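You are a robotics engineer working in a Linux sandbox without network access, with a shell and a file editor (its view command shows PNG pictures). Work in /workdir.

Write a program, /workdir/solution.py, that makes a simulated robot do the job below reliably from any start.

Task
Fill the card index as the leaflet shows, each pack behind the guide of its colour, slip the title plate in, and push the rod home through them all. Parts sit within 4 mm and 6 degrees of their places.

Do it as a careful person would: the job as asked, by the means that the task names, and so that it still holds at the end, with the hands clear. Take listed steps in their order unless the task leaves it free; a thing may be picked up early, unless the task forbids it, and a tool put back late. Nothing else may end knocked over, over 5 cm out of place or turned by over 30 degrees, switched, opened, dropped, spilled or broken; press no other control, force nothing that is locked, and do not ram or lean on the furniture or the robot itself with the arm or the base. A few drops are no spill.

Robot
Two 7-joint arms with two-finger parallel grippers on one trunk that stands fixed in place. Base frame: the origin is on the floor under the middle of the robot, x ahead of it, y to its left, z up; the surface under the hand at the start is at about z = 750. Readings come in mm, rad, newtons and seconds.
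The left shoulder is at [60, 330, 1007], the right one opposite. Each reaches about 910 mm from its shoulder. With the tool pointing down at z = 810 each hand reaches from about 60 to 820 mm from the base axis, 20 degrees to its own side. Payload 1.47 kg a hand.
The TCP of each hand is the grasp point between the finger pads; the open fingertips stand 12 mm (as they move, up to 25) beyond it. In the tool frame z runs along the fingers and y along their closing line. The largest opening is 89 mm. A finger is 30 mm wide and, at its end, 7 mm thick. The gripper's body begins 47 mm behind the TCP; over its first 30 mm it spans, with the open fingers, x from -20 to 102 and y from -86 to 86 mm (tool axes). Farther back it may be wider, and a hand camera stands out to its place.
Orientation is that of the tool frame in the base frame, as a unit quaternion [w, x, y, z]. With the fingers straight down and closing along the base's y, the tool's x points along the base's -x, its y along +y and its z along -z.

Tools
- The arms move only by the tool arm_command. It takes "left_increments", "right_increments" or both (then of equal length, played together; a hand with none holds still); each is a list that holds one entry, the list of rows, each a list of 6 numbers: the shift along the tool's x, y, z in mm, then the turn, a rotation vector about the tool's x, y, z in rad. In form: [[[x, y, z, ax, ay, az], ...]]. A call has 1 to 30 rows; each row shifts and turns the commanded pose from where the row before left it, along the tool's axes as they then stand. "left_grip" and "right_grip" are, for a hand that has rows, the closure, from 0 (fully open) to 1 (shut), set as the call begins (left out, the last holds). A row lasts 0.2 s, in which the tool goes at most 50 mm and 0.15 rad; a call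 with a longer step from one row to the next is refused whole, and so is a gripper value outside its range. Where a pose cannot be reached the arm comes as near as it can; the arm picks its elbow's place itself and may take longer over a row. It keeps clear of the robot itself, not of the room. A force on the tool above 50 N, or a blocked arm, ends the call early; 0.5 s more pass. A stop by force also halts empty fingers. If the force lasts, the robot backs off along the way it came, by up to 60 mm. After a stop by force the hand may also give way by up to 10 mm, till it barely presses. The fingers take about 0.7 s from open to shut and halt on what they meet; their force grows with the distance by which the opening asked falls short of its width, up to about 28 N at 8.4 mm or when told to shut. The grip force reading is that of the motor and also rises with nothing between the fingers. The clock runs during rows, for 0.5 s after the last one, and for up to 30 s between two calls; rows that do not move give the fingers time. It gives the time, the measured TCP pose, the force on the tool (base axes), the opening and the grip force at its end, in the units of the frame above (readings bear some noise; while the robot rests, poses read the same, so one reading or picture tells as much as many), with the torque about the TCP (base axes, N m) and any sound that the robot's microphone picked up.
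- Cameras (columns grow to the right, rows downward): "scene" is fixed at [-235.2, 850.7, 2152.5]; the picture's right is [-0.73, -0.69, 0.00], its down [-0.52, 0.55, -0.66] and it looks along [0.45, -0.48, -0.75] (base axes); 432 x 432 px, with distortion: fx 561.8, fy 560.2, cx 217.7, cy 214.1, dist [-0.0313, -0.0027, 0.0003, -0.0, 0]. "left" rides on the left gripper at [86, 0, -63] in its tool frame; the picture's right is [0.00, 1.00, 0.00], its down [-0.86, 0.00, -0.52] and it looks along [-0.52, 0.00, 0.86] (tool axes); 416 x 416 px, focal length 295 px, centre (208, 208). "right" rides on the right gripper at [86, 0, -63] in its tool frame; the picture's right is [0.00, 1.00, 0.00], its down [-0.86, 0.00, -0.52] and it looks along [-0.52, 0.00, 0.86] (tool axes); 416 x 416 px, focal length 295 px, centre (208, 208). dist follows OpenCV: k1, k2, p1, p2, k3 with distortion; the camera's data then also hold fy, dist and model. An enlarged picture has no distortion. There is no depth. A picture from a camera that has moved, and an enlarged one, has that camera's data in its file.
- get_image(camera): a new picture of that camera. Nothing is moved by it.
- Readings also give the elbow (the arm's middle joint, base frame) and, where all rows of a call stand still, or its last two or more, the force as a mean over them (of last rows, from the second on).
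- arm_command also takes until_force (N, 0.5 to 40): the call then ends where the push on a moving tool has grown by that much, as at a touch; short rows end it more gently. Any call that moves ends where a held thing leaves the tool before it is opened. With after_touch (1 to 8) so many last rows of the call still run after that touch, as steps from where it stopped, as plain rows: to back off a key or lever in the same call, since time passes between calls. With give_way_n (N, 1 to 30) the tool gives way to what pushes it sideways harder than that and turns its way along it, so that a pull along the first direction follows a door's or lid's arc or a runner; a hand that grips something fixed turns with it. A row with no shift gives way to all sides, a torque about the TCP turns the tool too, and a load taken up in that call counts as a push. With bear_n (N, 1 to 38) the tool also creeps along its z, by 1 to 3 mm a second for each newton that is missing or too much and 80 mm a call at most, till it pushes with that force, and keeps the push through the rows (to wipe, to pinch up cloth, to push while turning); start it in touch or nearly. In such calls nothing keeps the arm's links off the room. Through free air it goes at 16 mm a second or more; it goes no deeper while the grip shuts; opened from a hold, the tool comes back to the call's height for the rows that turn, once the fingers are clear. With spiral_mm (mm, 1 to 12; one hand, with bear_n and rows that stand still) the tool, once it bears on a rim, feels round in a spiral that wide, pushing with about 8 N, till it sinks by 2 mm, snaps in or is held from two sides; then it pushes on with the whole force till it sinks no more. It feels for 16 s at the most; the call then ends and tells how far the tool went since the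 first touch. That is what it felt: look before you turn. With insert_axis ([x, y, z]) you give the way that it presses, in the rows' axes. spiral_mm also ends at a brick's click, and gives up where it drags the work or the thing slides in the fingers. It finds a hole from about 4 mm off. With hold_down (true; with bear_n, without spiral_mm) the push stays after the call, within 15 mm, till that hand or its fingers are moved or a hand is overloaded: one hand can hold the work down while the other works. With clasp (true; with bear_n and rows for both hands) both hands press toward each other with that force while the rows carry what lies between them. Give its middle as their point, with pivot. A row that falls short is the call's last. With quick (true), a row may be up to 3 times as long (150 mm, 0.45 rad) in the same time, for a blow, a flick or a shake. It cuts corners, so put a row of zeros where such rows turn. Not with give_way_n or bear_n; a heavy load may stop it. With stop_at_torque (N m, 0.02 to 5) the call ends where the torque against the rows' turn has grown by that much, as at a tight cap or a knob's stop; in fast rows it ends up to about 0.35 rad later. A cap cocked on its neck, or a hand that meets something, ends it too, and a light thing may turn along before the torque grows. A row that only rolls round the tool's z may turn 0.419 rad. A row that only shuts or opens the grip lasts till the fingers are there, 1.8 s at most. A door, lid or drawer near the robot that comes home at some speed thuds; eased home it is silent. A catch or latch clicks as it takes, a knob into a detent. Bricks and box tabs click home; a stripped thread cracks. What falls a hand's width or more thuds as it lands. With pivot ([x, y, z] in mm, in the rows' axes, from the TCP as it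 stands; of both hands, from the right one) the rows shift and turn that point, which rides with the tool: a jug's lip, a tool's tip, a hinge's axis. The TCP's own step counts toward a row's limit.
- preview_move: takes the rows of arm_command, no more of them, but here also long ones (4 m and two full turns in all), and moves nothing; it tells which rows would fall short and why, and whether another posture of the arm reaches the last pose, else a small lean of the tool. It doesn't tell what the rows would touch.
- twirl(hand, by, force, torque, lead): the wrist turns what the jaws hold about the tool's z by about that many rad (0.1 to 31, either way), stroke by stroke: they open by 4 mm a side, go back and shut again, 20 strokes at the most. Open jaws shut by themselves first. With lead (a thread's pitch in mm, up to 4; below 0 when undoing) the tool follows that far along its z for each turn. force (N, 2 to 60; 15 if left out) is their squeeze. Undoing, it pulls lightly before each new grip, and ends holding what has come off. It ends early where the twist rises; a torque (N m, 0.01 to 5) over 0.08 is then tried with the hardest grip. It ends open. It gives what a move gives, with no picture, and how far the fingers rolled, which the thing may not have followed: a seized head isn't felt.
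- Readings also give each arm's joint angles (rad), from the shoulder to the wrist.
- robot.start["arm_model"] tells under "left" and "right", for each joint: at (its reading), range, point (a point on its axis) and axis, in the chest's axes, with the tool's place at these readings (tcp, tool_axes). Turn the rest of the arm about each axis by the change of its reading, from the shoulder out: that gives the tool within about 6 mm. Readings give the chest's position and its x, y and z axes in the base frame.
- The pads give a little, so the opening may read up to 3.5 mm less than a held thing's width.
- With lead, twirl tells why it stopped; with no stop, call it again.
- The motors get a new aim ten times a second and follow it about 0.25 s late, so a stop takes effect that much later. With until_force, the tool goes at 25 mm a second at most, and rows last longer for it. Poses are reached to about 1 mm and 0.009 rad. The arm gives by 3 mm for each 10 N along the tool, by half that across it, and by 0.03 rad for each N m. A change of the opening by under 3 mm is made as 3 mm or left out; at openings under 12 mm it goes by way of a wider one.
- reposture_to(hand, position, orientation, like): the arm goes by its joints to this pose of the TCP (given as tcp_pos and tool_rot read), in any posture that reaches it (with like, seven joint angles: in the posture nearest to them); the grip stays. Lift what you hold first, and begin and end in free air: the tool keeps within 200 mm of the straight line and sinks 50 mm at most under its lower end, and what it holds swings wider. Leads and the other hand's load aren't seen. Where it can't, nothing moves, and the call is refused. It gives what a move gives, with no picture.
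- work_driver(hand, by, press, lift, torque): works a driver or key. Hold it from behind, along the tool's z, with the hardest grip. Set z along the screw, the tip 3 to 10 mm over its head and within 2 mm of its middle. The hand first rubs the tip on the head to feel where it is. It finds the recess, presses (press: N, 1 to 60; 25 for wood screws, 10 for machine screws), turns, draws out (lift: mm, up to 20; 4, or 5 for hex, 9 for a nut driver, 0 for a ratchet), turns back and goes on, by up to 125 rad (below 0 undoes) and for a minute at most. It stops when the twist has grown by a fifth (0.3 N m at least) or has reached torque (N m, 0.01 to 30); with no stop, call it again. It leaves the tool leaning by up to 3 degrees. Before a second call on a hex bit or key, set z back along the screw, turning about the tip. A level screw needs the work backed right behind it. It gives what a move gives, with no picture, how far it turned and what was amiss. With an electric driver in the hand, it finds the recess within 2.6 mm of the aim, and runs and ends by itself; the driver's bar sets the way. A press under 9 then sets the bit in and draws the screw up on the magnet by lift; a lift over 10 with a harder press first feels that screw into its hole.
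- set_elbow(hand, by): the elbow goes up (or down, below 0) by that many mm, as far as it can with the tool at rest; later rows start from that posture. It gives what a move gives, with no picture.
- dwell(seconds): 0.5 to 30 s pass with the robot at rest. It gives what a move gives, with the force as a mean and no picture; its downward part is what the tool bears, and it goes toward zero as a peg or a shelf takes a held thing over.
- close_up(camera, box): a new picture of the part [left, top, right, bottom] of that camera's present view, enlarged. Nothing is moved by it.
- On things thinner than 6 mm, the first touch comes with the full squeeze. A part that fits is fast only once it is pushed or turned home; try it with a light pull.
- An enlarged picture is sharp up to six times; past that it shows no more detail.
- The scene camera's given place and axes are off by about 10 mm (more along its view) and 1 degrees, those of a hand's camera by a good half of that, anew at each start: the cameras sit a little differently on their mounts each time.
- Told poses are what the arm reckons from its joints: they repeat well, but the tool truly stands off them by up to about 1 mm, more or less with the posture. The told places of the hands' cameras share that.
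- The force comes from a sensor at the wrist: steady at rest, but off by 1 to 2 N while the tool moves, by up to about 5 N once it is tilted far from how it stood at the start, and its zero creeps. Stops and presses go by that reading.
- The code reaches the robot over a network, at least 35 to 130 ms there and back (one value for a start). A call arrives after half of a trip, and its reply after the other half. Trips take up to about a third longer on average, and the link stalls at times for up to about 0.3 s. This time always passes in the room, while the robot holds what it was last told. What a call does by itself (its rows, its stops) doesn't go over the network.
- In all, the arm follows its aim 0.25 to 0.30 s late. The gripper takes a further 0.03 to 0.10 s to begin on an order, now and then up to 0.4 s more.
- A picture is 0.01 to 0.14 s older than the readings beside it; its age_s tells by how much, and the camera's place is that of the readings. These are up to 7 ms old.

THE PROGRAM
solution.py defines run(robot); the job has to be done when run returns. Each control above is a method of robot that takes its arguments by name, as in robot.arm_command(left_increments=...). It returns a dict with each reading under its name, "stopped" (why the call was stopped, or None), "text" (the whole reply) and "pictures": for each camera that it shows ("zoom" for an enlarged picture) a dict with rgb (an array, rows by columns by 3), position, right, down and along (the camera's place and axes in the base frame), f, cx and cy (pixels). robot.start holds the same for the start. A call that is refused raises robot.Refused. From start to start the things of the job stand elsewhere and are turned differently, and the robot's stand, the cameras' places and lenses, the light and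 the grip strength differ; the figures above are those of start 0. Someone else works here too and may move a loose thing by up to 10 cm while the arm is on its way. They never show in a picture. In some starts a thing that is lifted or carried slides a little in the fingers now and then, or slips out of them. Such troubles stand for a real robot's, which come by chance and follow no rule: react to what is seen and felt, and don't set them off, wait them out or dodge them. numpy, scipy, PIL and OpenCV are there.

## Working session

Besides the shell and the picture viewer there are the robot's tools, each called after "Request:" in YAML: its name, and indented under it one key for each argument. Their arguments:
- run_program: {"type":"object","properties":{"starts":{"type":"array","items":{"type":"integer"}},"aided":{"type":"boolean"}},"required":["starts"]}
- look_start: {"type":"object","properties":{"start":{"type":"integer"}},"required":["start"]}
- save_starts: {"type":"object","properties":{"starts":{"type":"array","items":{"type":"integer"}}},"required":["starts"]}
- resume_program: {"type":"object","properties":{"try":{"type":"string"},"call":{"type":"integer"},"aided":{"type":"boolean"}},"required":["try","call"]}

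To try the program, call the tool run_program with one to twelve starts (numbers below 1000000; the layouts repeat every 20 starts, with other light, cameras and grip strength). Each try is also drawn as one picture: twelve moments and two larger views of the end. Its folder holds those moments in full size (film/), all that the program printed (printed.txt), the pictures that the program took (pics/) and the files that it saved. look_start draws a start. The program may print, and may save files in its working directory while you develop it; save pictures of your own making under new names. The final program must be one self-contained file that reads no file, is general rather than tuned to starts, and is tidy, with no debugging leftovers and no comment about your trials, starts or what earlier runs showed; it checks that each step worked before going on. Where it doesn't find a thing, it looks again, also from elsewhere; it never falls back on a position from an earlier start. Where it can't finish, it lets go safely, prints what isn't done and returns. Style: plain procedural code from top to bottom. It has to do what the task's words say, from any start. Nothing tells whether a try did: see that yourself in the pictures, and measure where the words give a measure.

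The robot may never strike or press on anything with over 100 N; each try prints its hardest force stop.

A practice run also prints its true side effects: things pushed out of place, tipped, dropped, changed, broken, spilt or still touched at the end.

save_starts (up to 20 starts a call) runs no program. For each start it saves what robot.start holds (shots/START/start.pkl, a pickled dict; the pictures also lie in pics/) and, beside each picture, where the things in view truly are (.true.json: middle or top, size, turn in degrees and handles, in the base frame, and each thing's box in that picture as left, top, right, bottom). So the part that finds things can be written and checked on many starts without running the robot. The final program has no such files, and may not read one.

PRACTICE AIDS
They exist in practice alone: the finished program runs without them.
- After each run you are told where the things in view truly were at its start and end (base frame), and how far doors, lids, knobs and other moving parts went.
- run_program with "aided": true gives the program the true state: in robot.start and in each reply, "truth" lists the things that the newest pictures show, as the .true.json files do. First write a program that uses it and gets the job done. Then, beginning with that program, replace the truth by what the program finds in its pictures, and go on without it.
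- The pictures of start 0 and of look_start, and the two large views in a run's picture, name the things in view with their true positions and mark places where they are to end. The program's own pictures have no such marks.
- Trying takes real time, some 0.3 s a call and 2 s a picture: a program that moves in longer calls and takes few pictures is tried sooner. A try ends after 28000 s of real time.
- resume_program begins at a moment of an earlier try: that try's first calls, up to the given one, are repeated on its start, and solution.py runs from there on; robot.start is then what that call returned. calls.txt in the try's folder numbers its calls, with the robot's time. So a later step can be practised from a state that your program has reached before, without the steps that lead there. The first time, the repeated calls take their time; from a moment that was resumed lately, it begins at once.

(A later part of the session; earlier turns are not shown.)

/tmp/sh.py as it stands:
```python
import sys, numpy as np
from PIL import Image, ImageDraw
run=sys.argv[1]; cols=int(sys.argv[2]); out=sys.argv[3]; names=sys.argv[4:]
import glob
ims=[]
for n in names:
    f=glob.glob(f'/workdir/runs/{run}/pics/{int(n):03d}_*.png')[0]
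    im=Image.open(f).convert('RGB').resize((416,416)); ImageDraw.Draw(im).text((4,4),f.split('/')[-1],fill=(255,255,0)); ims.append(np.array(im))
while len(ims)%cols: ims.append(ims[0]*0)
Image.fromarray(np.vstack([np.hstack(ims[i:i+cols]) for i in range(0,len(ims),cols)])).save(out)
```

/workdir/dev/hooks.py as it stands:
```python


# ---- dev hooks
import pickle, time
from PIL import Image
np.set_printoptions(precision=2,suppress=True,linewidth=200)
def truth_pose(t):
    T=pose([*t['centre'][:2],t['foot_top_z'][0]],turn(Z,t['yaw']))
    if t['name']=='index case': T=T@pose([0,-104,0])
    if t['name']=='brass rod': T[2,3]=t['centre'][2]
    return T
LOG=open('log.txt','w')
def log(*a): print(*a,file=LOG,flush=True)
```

View /workdir/v/a.png

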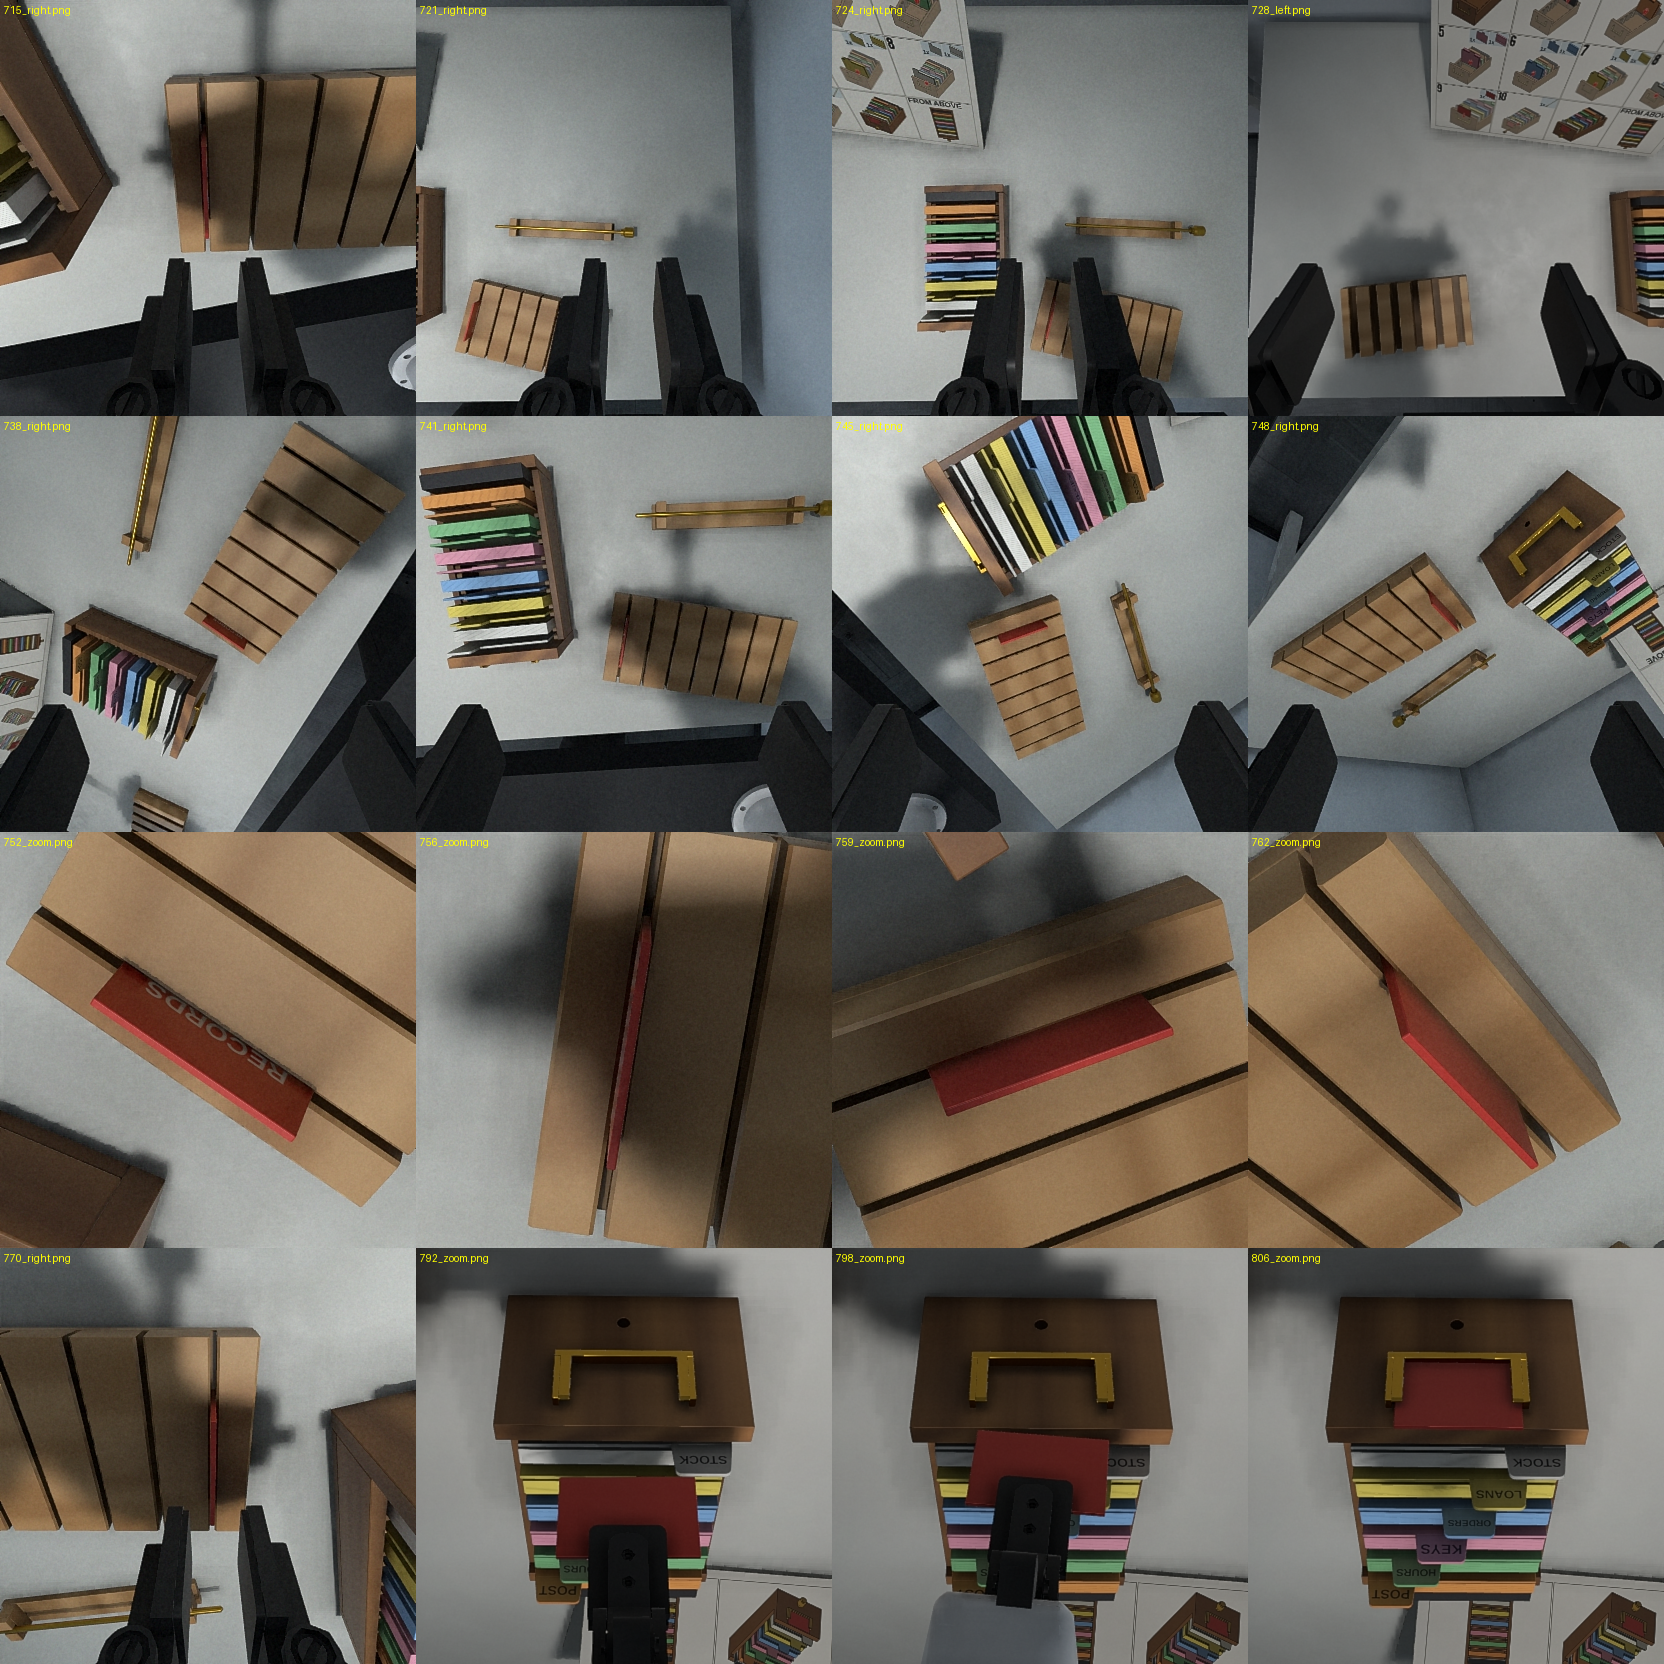

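```bash
cd /workdir && python3 /tmp/sh.py 059_start548 4 v/a.png 504 507 511 513 528 530 547 549 563 565 581 583 598 600 616 618; cut -c1-150 runs/059_start548/calls.txt | sed -n '465,600p' | awk '{printf "%s %s %s | ", $1,$2,$4} END {print ""}'; cat runs/059_start548/pics/715_right.json; cat dev/t33.py; cat dev/mk.sh
```

```text
465 712.7 dwell | 466 712.8 close_up | 467 714.0 arm_command | 468 715.6 arm_command | 469 718.9 arm_command | 470 720.5 arm_command | 471 722.1 arm_command | 472 723.5 arm_command | 473 725.0 arm_command | 474 726.1 dwell | 475 726.1 get_image | 476 727.3 dwell | 477 727.3 close_up | 478 728.7 arm_command | 479 731.3 arm_command | 480 732.3 dwell | 481 732.4 get_image | 482 733.5 dwell | 483 733.6 close_up | 484 734.8 arm_command | 485 736.4 arm_command | 486 737.9 arm_command | 487 741.5 arm_command | 488 743.1 arm_command | 489 744.7 arm_command | 490 746.1 arm_command | 491 747.7 arm_command | 492 748.7 dwell | 493 748.8 get_image | 494 749.9 dwell | 495 750.0 close_up | 496 751.4 arm_command | 497 754.0 arm_command | 498 755.0 dwell | 499 755.0 get_image | 500 756.2 dwell | 501 756.3 close_up | 502 757.4 arm_command | 503 761.0 arm_command | 504 762.6 arm_command | 505 764.1 arm_command | 506 765.5 arm_command | 507 767.1 arm_command | 508 768.1 dwell | 509 768.2 get_image | 510 769.4 dwell | 511 769.4 close_up | 512 770.9 arm_command | 513 773.5 arm_command | 514 774.5 dwell | 515 774.5 get_image | 516 775.7 dwell | 517 775.7 close_up | 518 776.9 arm_command | 519 778.5 arm_command | 520 781.4 arm_command | 521 783.0 arm_command | 522 784.6 arm_command | 523 785.9 arm_command | 524 787.5 arm_command | 525 788.6 dwell | 526 788.6 get_image | 527 789.8 dwell | 528 789.8 close_up | 529 791.3 arm_command | 530 793.8 arm_command | 531 794.9 dwell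 | 532 794.9 get_image | 533 796.1 dwell | 534 796.1 close_up | 535 797.4 arm_command | 536 799.0 arm_command | 537 802.6 arm_command | 538 804.2 arm_command | 539 805.7 arm_command | 540 807.1 arm_command | 541 808.9 arm_command | 542 809.9 dwell | 543 809.9 get_image | 544 811.1 dwell | 545 811.2 close_up | 546 812.6 arm_command | 547 815.2 arm_command | 548 816.2 dwell | 549 816.3 get_image | 550 817.4 dwell | 551 817.5 close_up | 552 818.7 arm_command | 553 822.3 arm_command | 554 823.2 arm_command | 555 824.8 arm_command | 556 826.4 arm_command | 557 827.8 arm_command | 558 829.4 arm_command | 559 830.4 dwell | 560 830.5 get_image | 561 831.6 dwell | 562 831.7 close_up | 563 833.1 arm_command | 564 835.7 arm_command | 565 836.7 dwell | 566 836.7 get_image | 567 837.9 dwell | 568 837.9 close_up | 569 839.1 arm_command | 570 840.7 arm_command | 571 842.3 arm_command | 572 843.9 arm_command | 573 848.2 arm_command | 574 850.6 arm_command | 575 851.8 arm_command | 576 853.2 arm_command | 577 855.0 arm_command | 578 856.0 dwell | 579 856.0 close_up | 580 857.8 arm_command | 581 860.3 arm_command | 582 863.5 reposture_to | 583 868.8 reposture_to | 584 870.4 arm_command | 585 872.0 arm_command | 586 873.2 arm_command | 587 874.2 dwell | 588 874.3 get_image | 589 875.5 arm_command | 590 876.6 dwell | 591 876.6 get_image | 592 877.7 arm_command | 593 879.2 arm_command | 594 880.8 arm_command | 595 882.6 arm_command | 596 883.8 arm_command | 597 885.4 arm_command | 598 890.4 arm_command | 599 891.9 arm_command | 600 893.0 dwell | 
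{"position": [459.6, -150.1, 954.3], "right": [-0.2604, -0.9655, 0.0026], "down": [-0.8248, 0.224, 0.5192], "along": [-0.5019, 0.133, -0.8547], "f": 294.7, "cx": 208.0, "cy": 208.0, "age_s": 0.031}exec(open('/workdir/dev/lib.py').read())
D=pickle.load(open('/workdir/dev/flips.pkl','rb')); named={t.name:t for t in THINGS}
for d in D:
    item=named[d['name']]
    V=[fat(v) for v in d['views']]; mid=pose(item.shape.blocks[0].mean(0)*Z); s=f"{d['run'][:13]:14}{d['name']:13}{d['T'][2,2]:4.1f}"
    for sub in (V,V[:4]):
      P=[]
      for fl in (np.eye(3),turn(X,180),turn(Y,180),turn(Z,180)):
        f=measure_edges(sub,markings(item),d['T']@mid@pose(axes=fl)@inverse(mid),d['others'],2); P.append(f[1].max(1) if f else np.zeros(0))
      for th in (.55,.85):
        sc=np.array([(p-th).sum() for p in P]); sym=item.shape is PACK or item is stop
        s+=f" {sc[0]-sc[1:3].max():5.0f}"+('      ' if sym else f"/{sc[0]-sc[3]:4.0f} ")
      s+=' |'
    print(s)
#!/bin/bash
cd /workdir
if [ -z "$1" ]; then cat src/*.py > solution.py; else cat src/*.py dev/hooks.py dev/draw.py "$@" > solution.py; fi
python3 -m py_compile solution.py && wc -l solution.py
```

View /workdir/v/a.png

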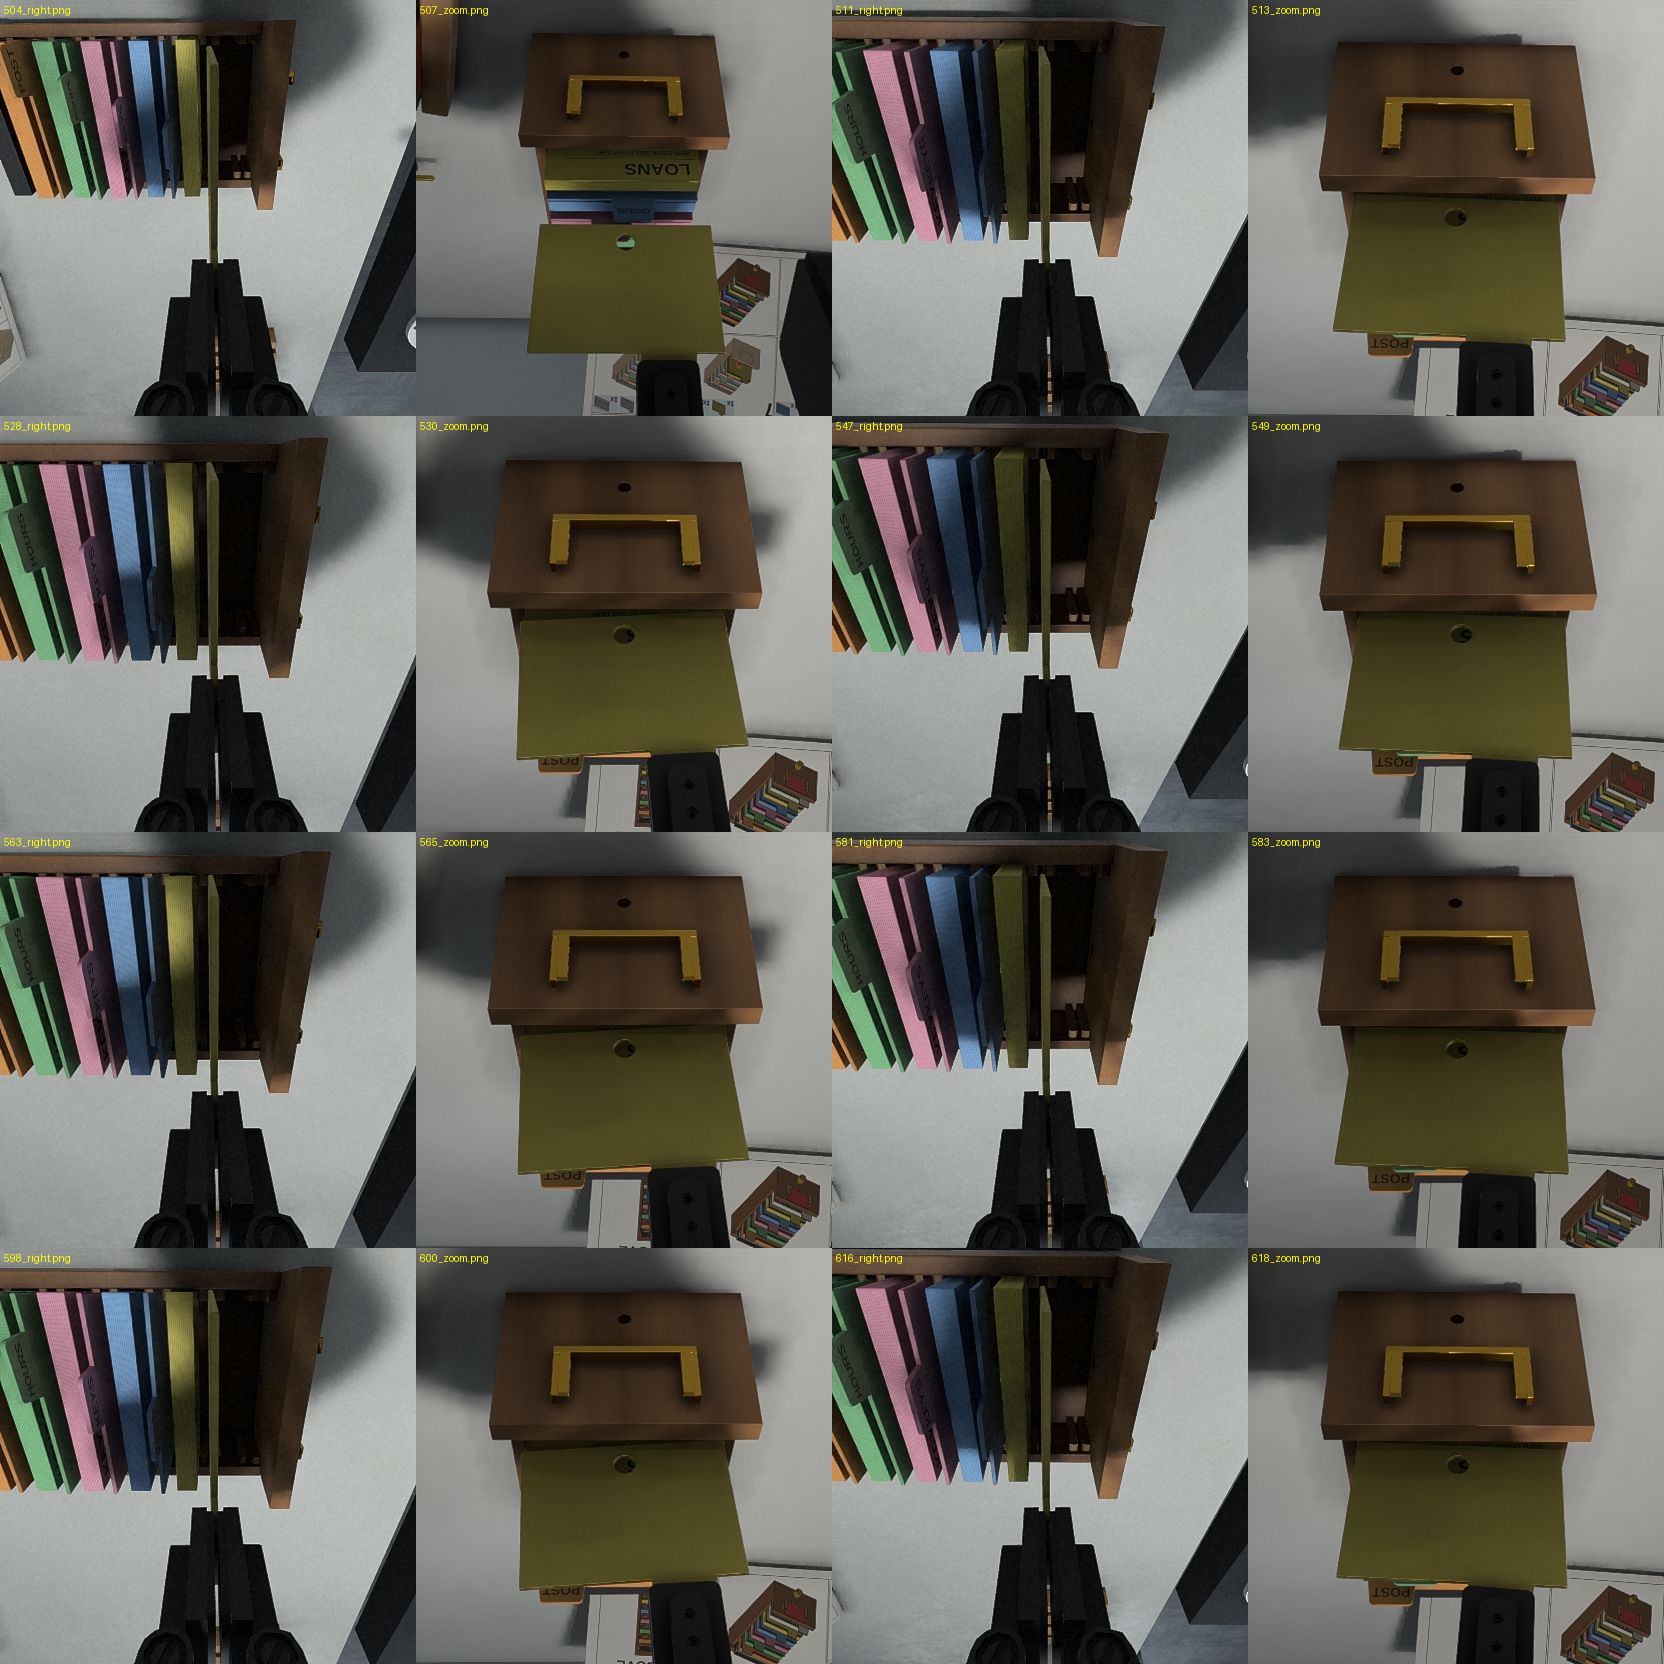

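```bash
cd /workdir && cat dev/hooks.py dev/trace.py dev/proto.py dev/rec.py dev/draw.py; ls dev
```

```text
# ---- dev hooks
import pickle, time
from PIL import Image
np.set_printoptions(precision=2,suppress=True,linewidth=200)
def truth_pose(t):
    T=pose([*t['centre'][:2],t['foot_top_z'][0]],turn(Z,t['yaw']))
    if t['name']=='index case': T=T@pose([0,-104,0])
    if t['name']=='brass rod': T[2,3]=t['centre'][2]
    return T
LOG=open('log.txt','w')
def log(*a): print(*a,file=LOG,flush=True)
import glob
_fit=fit; COUNT=[0]; DRAW=True
def name_of(shape):
    n=[t.name for t in THINGS if t.shape is shape]
    return (n[0] if len(n)==1 else 'pack') if n else 'group'
_bm=best_match
def best_match(item,views,slack):
    r=_bm(item,views,slack); log('  match',item.name,round(r[1],2),pv(r[0])); return r
def fit(views,shape,guess,slack,others=()):
    T,q=_fit(views,shape,guess,slack,others)
    if name_of(shape)=='group': return T,q
    COUNT[0]+=1
    log(f'  fit {COUNT[0]:03d} {name_of(shape)}',''.join(v.arm.name[0] for v in views),round(q,2),'d',dv(guess,T),'at',pv(T))
    if DRAW and len(views)<3 and name_of(shape)!='group': Image.fromarray(np.hstack([draw(v,[(shape,T)],others,text=f'{COUNT[0]} {q:.2f}') for v in views])).save(f'f{COUNT[0]:03d}.jpg',quality=88)
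    return T,q
ELB={'left':400,'right':400}
_read=read; LAST=[None]
def read(reply):
    s=_read(reply); LAST[0]=reply
    if s: log('  STOP',reply['time_s'],s[:150])
    for h in ('left','right'):
        e=reply.get(h+'_elbow')
        if e is not None and abs(e[1])>ELB[h]+5 and reply['time_s']>12: ELB[h]=abs(e[1]); log('  ELBOW',h,e,reply['time_s'])
    if 'sound' in reply and reply['sound']: log('  SOUND',reply['time_s'],reply['sound'])
    return s
_glide=glide
def glide(arm,*goals,**o):
    s=_glide(arm,*goals,**o)
    if 'until_force' in o or s: log('  glide',LAST[0]['time_s'],arm.name,o,'miss',dv(goals[-1],arm.tool),'F',arm.force,'w',arm.opening,bool(s))
    if s=='out of reach': log('  SHORT',arm.name,pv(arm.tool),'goal',pv(goals[-1]),'other',pv(arm.other.tool),[l for l in LAST[0]['text'].split('\n') if not l.startswith(('left_','right_','chest','time'))][:3],'J',LEFT.joints,RIGHT.joints)
    return s
_jaws=set_jaws
def set_jaws(arm,opening):
    _jaws(arm,opening); log('  jaws',LAST[0]['time_s'],arm.name,opening,arm.opening,LAST[0][arm.name+'_gripper_force'],'F',arm.force)
_settle=settle
def settle(arm,goal,tip=(0,0,0)):
    t=LAST[0]['time_s']; _settle(arm,goal,tip); log('  settle',arm.name,round(LAST[0]['time_s']-t,1),(apply(arm.tool,tip)-apply(goal,tip)).round(2),round(apart(arm.tool,goal)[1],2),'F',arm.force,'w',arm.opening,'j3',arm.joints[2])
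_painted=painted
def painted(views,shape,T,paint,others=()):
    r=_painted(views,shape,T,paint,others)
    if len(views)==1: log('  paint',paint,round(r,2))
    return r
_look=look; VIEWS=open('views.pks','wb')
def look(arm,at=None):
    v=_look(arm,at); pickle.dump(slim(v),VIEWS); VIEWS.flush(); return v
def slim(v): return dict(rgb=v.rgb.astype('u1'),f=v.f,cx=v.centre[0]+.5,cy=v.centre[1]+.5,eye=v.eye,tool=v.tool,hand=v.arm.name,hands=[(s.blocks,T) for s,T in v.hands])
class Counted:
    def __init__(s,r,start=None,n=0): s.r=r; s.start=start or r.start; s.n=n; s.Refused=r.Refused
    def __getattr__(s,k):
        def call(**a):
            s.n+=1; return getattr(s.r,k)(**a)
        return call
def _named(): return {t.name:t for t in THINGS+[LEFT,RIGHT]}
class _P(pickle.Pickler):
    def persistent_id(s,o): return o.name if any(o is t for t in _named().values()) else ('MOUNT' if o is MOUNT else None)
class _U(pickle.Unpickler):
    def persistent_load(s,k): return MOUNT if k=='MOUNT' else _named()[k]
def checkpoint(tag):
    R=LEFT.robot
    if R.n<45 or not glob.glob('start.pkl'): pickle.dump(R.start,open('start.pkl','wb'))
    keep=lambda t:{k:v for k,v in vars(t).items() if k not in ('shape','robot','grips','seat','lowest','paint')}
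    _P(open(f'cp{R.n}.pkl','wb')).dump(dict(n=R.n,table=vars(table),all={k:keep(t) for k,t in _named().items()}))
    log('==',tag,'call',R.n,'t',LAST[0]['time_s'])
def restore(robot,path):
    d=_U(open(path,'rb')).load(); connect(Counted(robot,pickle.load(open(path.rsplit('/',1)[0]+'/start.pkl','rb')),d['n']))
    vars(table).update(d['table'])
    for k,v in d['all'].items(): vars(_named()[k]).update(v)
_persist=persist; _run=run
def persist(robot,step,*parts):
    if LAST[0]['time_s']>0: checkpoint(parts[0].name if parts else step.__name__)
    def logged(*p):
        try: step(*p)
        except Exception as e: log('TROUBLE',LAST[0]['time_s'],'call',LEFT.robot.n,e); raise
    return _persist(robot,logged,*parts)
def run(robot):
    _run(Counted(robot))
    import resource; log('MEM',resource.getrusage(0).ru_maxrss//1024)

RESUME=None
def resume(robot,path,steps):
    restore(robot,path); read(robot.start)
    for s in steps:
        if not persist(LEFT.robot,*s): break

# ---- recovery logging
SN=[0]
def snap(tag):
    SN[0]+=1; p=LEFT.robot.close_up(camera='scene',box=[120,130,330,340])['pictures']['zoom']['rgb']; Image.fromarray(p).save(f's{SN[0]:02d}_{tag}.jpg')
def _tell(grip,width): return f"w{width} at {apply(grip,fingertip(width)*Z).round()} dir {grip[:3,2].round(1)} cam {grip[:3,0].round(1)}"
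_seek=seek
def seek(item):
    global DRAW
    DRAW=False; t=time.process_time()
    try: _seek(item)
    finally: DRAW=True
    log('REC seek',item.name,pv(where(item)),'in case',pv(inverse(case.local)@where(item)),f'cpu {time.process_time()-t:.0f}')
_spot=spot
def spot(views,item,near,guesses):
    T=_spot(views,item,near,guesses); SN[0]+=1
    Image.fromarray(np.hstack([draw(v,[(item.shape,T)] if T is not None else [],scenery(item),s=1) for v in views])).save(f's{SN[0]:02d}_spot.jpg'); return T
_pp=plan_pick
def plan_pick(item,skews):
    t=time.process_time(); r=_pp(item,skews); log('REC plan',len(skews),f'cpu {time.process_time()-t:.0f}',r and (r.arm.name,_tell(r.grip,r.width),float(r.opening),r.skew[1,1:3].round(1))); return r
_drag=drag
def drag(item,arm,a,b): log('REC drag',arm.name,(b-a)[:2,3].round(),a[:3,2].round(1)); _drag(item,arm,a,b)
_ph=plan_handover
def plan_handover(part):
    r=_ph(part); log('REC hand',_tell(r[0],part.thickness),pv(r[1])); return r
def draw(view,items,others=(),s=1.5,text=''):
    im=view.rgb/max(np.percentile(view.rgb,98),1); im=(255*np.clip(im,0,1)**0.8).astype('u1')
    im=cv2.resize(im,None,fx=s,fy=s,interpolation=cv2.INTER_CUBIC)
    for k,(shape,T) in enumerate(items):
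        px,n,_=trace(view,shape,T,[o for o in list(others)+list(items) if o[1] is not T])
        for p in (px+0.5)*s-0.5:
            cv2.circle(im,(int(p[0]*16),int(p[1]*16)),8,[(0,255,255),(255,0,255),(0,255,0),(255,255,0)][k%4],-1,cv2.LINE_AA,4)
    cv2.putText(im,text,(4,16),0,0.5,(255,255,0),1)
    return im
def pv(T): return np.r_[T[:3,3],Rotation.from_matrix(T[:3,:3]).as_euler('xyz',degrees=True)].round(2)
def dv(A,B):
    d=between(A,B); d[3:]=np.degrees(d[3:]); return d.round(2)
audit.py
base.py
casecams.pkl
collect.py
collect2.py
dist.py
draw.py
drop.py
drop2.py
ed.py
exp1.py
exp2.py
exp3.py
falls.pkl
fitgeo.py
flips.pkl
giveup.py
hooks.py
judge.py
lib.py
mk.sh
mkflip.py
mont.py
plan.py
proto.py
rec.py
rect.py
rs.sh
rsum.sh
show.py
stat1.py
sum.sh
t1.py
t10.py
t11.py
t12.py
t13.py
t14.py
t15.py
t16.py
t17.py
t18.py
t19.py
t2.py
t20.py
t21.py
t23.py
t24.py
t25.py
t26.py
t27.py
t28.py
t29.py
t3.py
t30.py
t31.py
t32.py
t33.py
t4.py
t5.py
t6.py
t7.py
t8.py
t9.py
trace.py
```

```bash
cd /workdir && dev/mk.sh dev/trace.py dev/proto.py dev/rec.py
```

```text
1880 solution.py
```

Request:
run_program:
  starts: [548]

```text
start 548: the program ran to its end; ended at 1004 s after 667 calls; force stops 0; side effects: none; picture: runs/060_start548/film.png
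truly, at the start (base frame, mm): index case middle [498.0, 44.0, 794.0], turned 56.0 degrees; index pack middle [373.0, 462.0, 795.0], turned 6.0 degrees; tab guide middle [336.0, -281.0, 805.0], turned -16.0 degrees; index pack middle [384.0, 354.0, 795.0], turned 6.0 degrees; tab guide middle [362.0, -188.0, 805.0], turned -16.0 degrees; index pack middle [366.0, 534.0, 795.0], turned 6.0 degrees; tab guide middle [328.0, -312.0, 805.0], turned -16.0 degrees; index pack middle [381.0, 390.0, 795.0], turned 6.0 degrees; tab guide middle [370.0, -157.0, 805.0], turned -16.0 degrees; index pack middle [370.0, 498.0, 795.0], turned 6.0 degrees; tab guide middle [345.0, -250.0, 805.0], turned -16.0 degrees; index pack middle [377.0, 426.0, 795.0], turned 6.0 degrees; tab guide middle [353.0, -219.0, 805.0], turned -16.0 degrees; back stop middle [527.0, 423.0, 785.0], turned 4.0 degrees; title plate middle [379.0, -127.0, 778.0], turned -16.0 degrees; brass rod middle [521.0, -269.0, 770.0], turned -3.0 degrees
truly, at the end (base frame, mm): index case middle [481.0, 6.0, 794.0], turned -88.0 degrees; index pack middle [411.0, 3.0, 795.0], turned -88.0 degrees; tab guide middle [397.0, 3.0, 805.0], turned -87.0 degrees; index pack middle [439.0, 4.0, 795.0], turned -88.0 degrees; tab guide middle [425.0, 4.0, 805.0], turned -87.0 degrees; index pack middle [467.0, 6.0, 795.0], turned -88.0 degrees; tab guide middle [453.0, 5.0, 805.0], turned -87.0 degrees; index pack middle [496.0, 7.0, 795.0], turned -88.0 degrees; tab guide middle [481.0, 7.0, 805.0], turned -87.0 degrees; index pack middle [524.0, 9.0, 795.0], turned -88.0 degrees; tab guide middle [510.0, 9.0, 805.0], turned -88.0 degrees; index pack middle [551.0, 10.0, 795.0], turned -88.0 degrees; tab guide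 middle [538.0, 9.0, 805.0], turned -88.0 degrees; back stop middle [571.0, 10.0, 793.0], turned -88.0 degrees; title plate middle [376.0, 3.0, 819.0], turned -87.0 degrees; brass rod middle [473.0, 7.0, 769.0], turned -88.0 degrees
The card index is filled.
```

```bash
cd /workdir && dev/mk.sh && awk '/== yellow guide/,/== grey pack/' runs/060_start548/log.txt | cut -c1-220; awk '/== title plate/,/== rod/' runs/060_start548/log.txt | cut -c1-220; grep -c STOP runs/060_start548/log.txt; grep STOP runs/060_start548/log.txt
```

```text
1747 solution.py
== yellow guide call 433 t 658.6
  jaws 666.3 left 89 88.8 0.0 F [-1.   0.  -0.1]
  jaws 667.9 right 16.4 17.6 0.1 F [-0.4  0.9 -0.3]
  fit 112 yellow guide r 0.92 d [ 1.38  4.11  0.03 -0.03  0.02  1.17] at [ 363.61 -186.45  758.03   -0.03    0.02  -13.94]
  paint yellow 0.46
  fit 113 yellow guide r 0.81 d [-2.   -0.44 -0.07 -0.01 -0.03  0.03] at [ 361.56 -186.39  757.97   -0.05   -0.    -13.91]
  paint yellow 0.58
  settle right 1.0 [-0.28 -0.28  0.13] 0.25 F [-0.3  0.8 -0.3] w 17.6 j3 0.04
  glide 675.3 right {'pace': 3, 'until_force': 4} miss [-0.57  0.33 -0.13 -0.    0.   -0.36] F [-0.4  0.8 -0.2] w 17.6 False
  jaws 676.5 right 0 2.4 24.7 F [-0.3  0.2 -0.1]
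  fit 114 case r 0.79 d [ 0.71 -0.17  0.4  -0.04  0.07  0.6 ] at [377.97   4.73 750.46  -0.04   0.07 -88.5 ]
  fit 115 case l 0.85 d [-0.9   0.14 -0.09 -0.05  0.02 -0.53] at [378.09   5.63 750.37  -0.09   0.09 -89.02]
  fit 116 yellow guide rl 0.75 d [-0.03  1.5   0.51  0.39  0.03  0.6 ] at [426.06   6.61 869.98   0.47   0.11 -88.58]
  glide 689.7 right {'pace': 5, 'until_force': 5} miss [ 0.41 -0.09 -0.88 -0.04  0.08 -0.12] F [-0.3  0.9 -0.3] w 2.4 False
  fit 117 case r 0.82 d [ 0.65  0.56  0.55 -0.01  0.03  0.05] at [378.55   4.1  751.01  -0.01   0.03 -88.44]
  fit 118 case l 0.84 d [-1.54 -0.55 -0.46 -0.08  0.07 -0.57] at [377.96   5.63 750.55  -0.09   0.1  -89.01]
  fit 119 yellow guide rl 0.68 d [ 0.18  0.66  0.7  -0.25 -0.1   0.45] at [425.27   6.24 817.62  -0.26   3.09 -87.93]
  settle right 1.2 [-0.19 -0.24  0.41] 0.2 F [-0.3  0.8 -0.3] w 2.4 j3 0.375
  glide 697.7 right {'pace': 2, 'until_force': 5} miss [-0.23  0.01 -0.67 -0.08 -0.17  0.1 ] F [-0.2  0.9 -0.2] w 2.4 False
  glide 700.1 right {'pace': 4, 'until_force': 7} miss [ 0.08 -0.08 -0.47 -0.08 -0.17 -0.06] F [0.  1.  0.1] w 2.4 False
  jaws 701.3 right 11.4 12.0 0.0 F [-0.4  0.8 -0.3]
  fit 120 case l 0.86 d [-1.17 -0.7  -0.51 -0.04  0.06 -0.14] at [377.81   5.25 750.5   -0.05   0.09 -88.58]
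  fit 121 yellow guide l 0.71 d [-0.02  0.    0.9  -0.07  0.19  0.01] at [426.33   5.41 759.9   -0.08   0.22 -88.43]
== grey pack call 469 t 709.9
== title plate call 576 t 859.0
  jaws 861.8 right 16.4 16.8 0.1 F [-0.4  1.3 -0.5]
  fit 154 title plate r 0.74 d [ 3.84  4.33 -0.02 -0.04  0.02  1.2 ] at [ 382.71 -125.08  757.98   -0.04    0.02  -13.91]
  paint red 0.34
  fit 155 title plate r 0.7 d [ 0.4   0.08  0.01 -0.15  0.01  1.52] at [ 383.13 -125.1   757.98   -0.18    0.03  -12.39]
  paint red 0.27
  settle right 1.1 [-0.35  0.26  0.62] 0.16 F [-0.7  1.3 -0.1] w 16.8 j3 -0.003
  glide 869.2 right {'pace': 3, 'until_force': 4} miss [-0.05 -0.41 -0.42 -0.    0.   -0.1 ] F [-0.5  1.3 -0.2] w 16.8 False
  jaws 870.4 right 0 2.4 24.1 F [-0.8  1.2 -0.3]
  fit 156 case r 0.81 d [ 0.12 -0.39  0.38 -0.02  0.05  0.27] at [377.9    1.71 751.08  -0.02   0.05 -87.21]
  fit 157 case l 0.87 d [-0.59 -0.81 -1.24 -0.16  0.03 -0.62] at [377.06   2.26 749.84  -0.19   0.08 -87.83]
  fit 158 title plate rl 0.72 d [-5.39  0.74  0.22  0.14 -0.11  0.08] at [377.71   7.04 871.01   0.05  -0.19 -87.16]
  glide 882.7 right {'pace': 5, 'until_force': 5} miss [ 0.39 -0.   -0.2   0.22  0.09  0.02] F [-0.5  1.2 -0.4] w 2.4 False
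  fit 159 case r 0.82 d [ 0.17  0.15  0.53  0.03  0.16 -0.02] at [378.05   1.54 751.61   0.03   0.16 -87.23]
  fit 160 case l 0.88 d [-0.78 -0.97 -1.78 -0.19 -0.07 -0.61] at [377.04   2.28 749.84  -0.16   0.09 -87.84]
  fit 161 title plate rl 0.75 d [ 0.09  0.8   0.68  0.01 -0.17  0.31] at [375.09   1.93 845.89   0.26   5.47 -86.92]
  settle right 2.8 [-0.23 -0.01 -0.15] 0.15 F [-0.4  1.3 -0.3] w 2.4 j3 0.218
  glide 892.7 right {'pace': 2, 'until_force': 5} miss [-0.4   0.61  0.39 -0.07 -0.12  0.02] F [-0.9  1.2 -0.7] w 2.4 False
  glide 893.7 right {'pace': 4, 'until_force': 7} miss [-0.4   0.61 -0.21 -0.15 -0.21  0.18] F [-1.5  1.4 -0.6] w 2.4 False
  jaws 894.9 right 11.4 12.0 0.0 F [-0.4  1.2 -0.3]
  fit 162 case l 0.86 d [-0.75 -0.91 -1.83 -0.16 -0.06 -0.59] at [377.11   2.25 749.78  -0.13   0.1  -87.82]
  fit 163 title plate l 0.85 d [-0.79  0.01  0.18  0.03 -0.13 -0.01] at [376.31   2.11 800.79   0.06   0.03 -87.24]
== rod call 611 t 903.3
3
  STOP 803.8 stopped in row 14 (right hand): the force on the tool changed by as much as was asked; the commanded pose now lies on the row's line, as far along as 
  STOP 826.5 stopped in row 15 (right hand): the force on the tool changed by as much as was asked; the commanded pose now lies on the row's line, as far along as 
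  STOP 988.2 stopped in row 4 (right hand): the force on the tool changed by as much as was asked; the commanded pose now lies on the row's line, as far along as t
```

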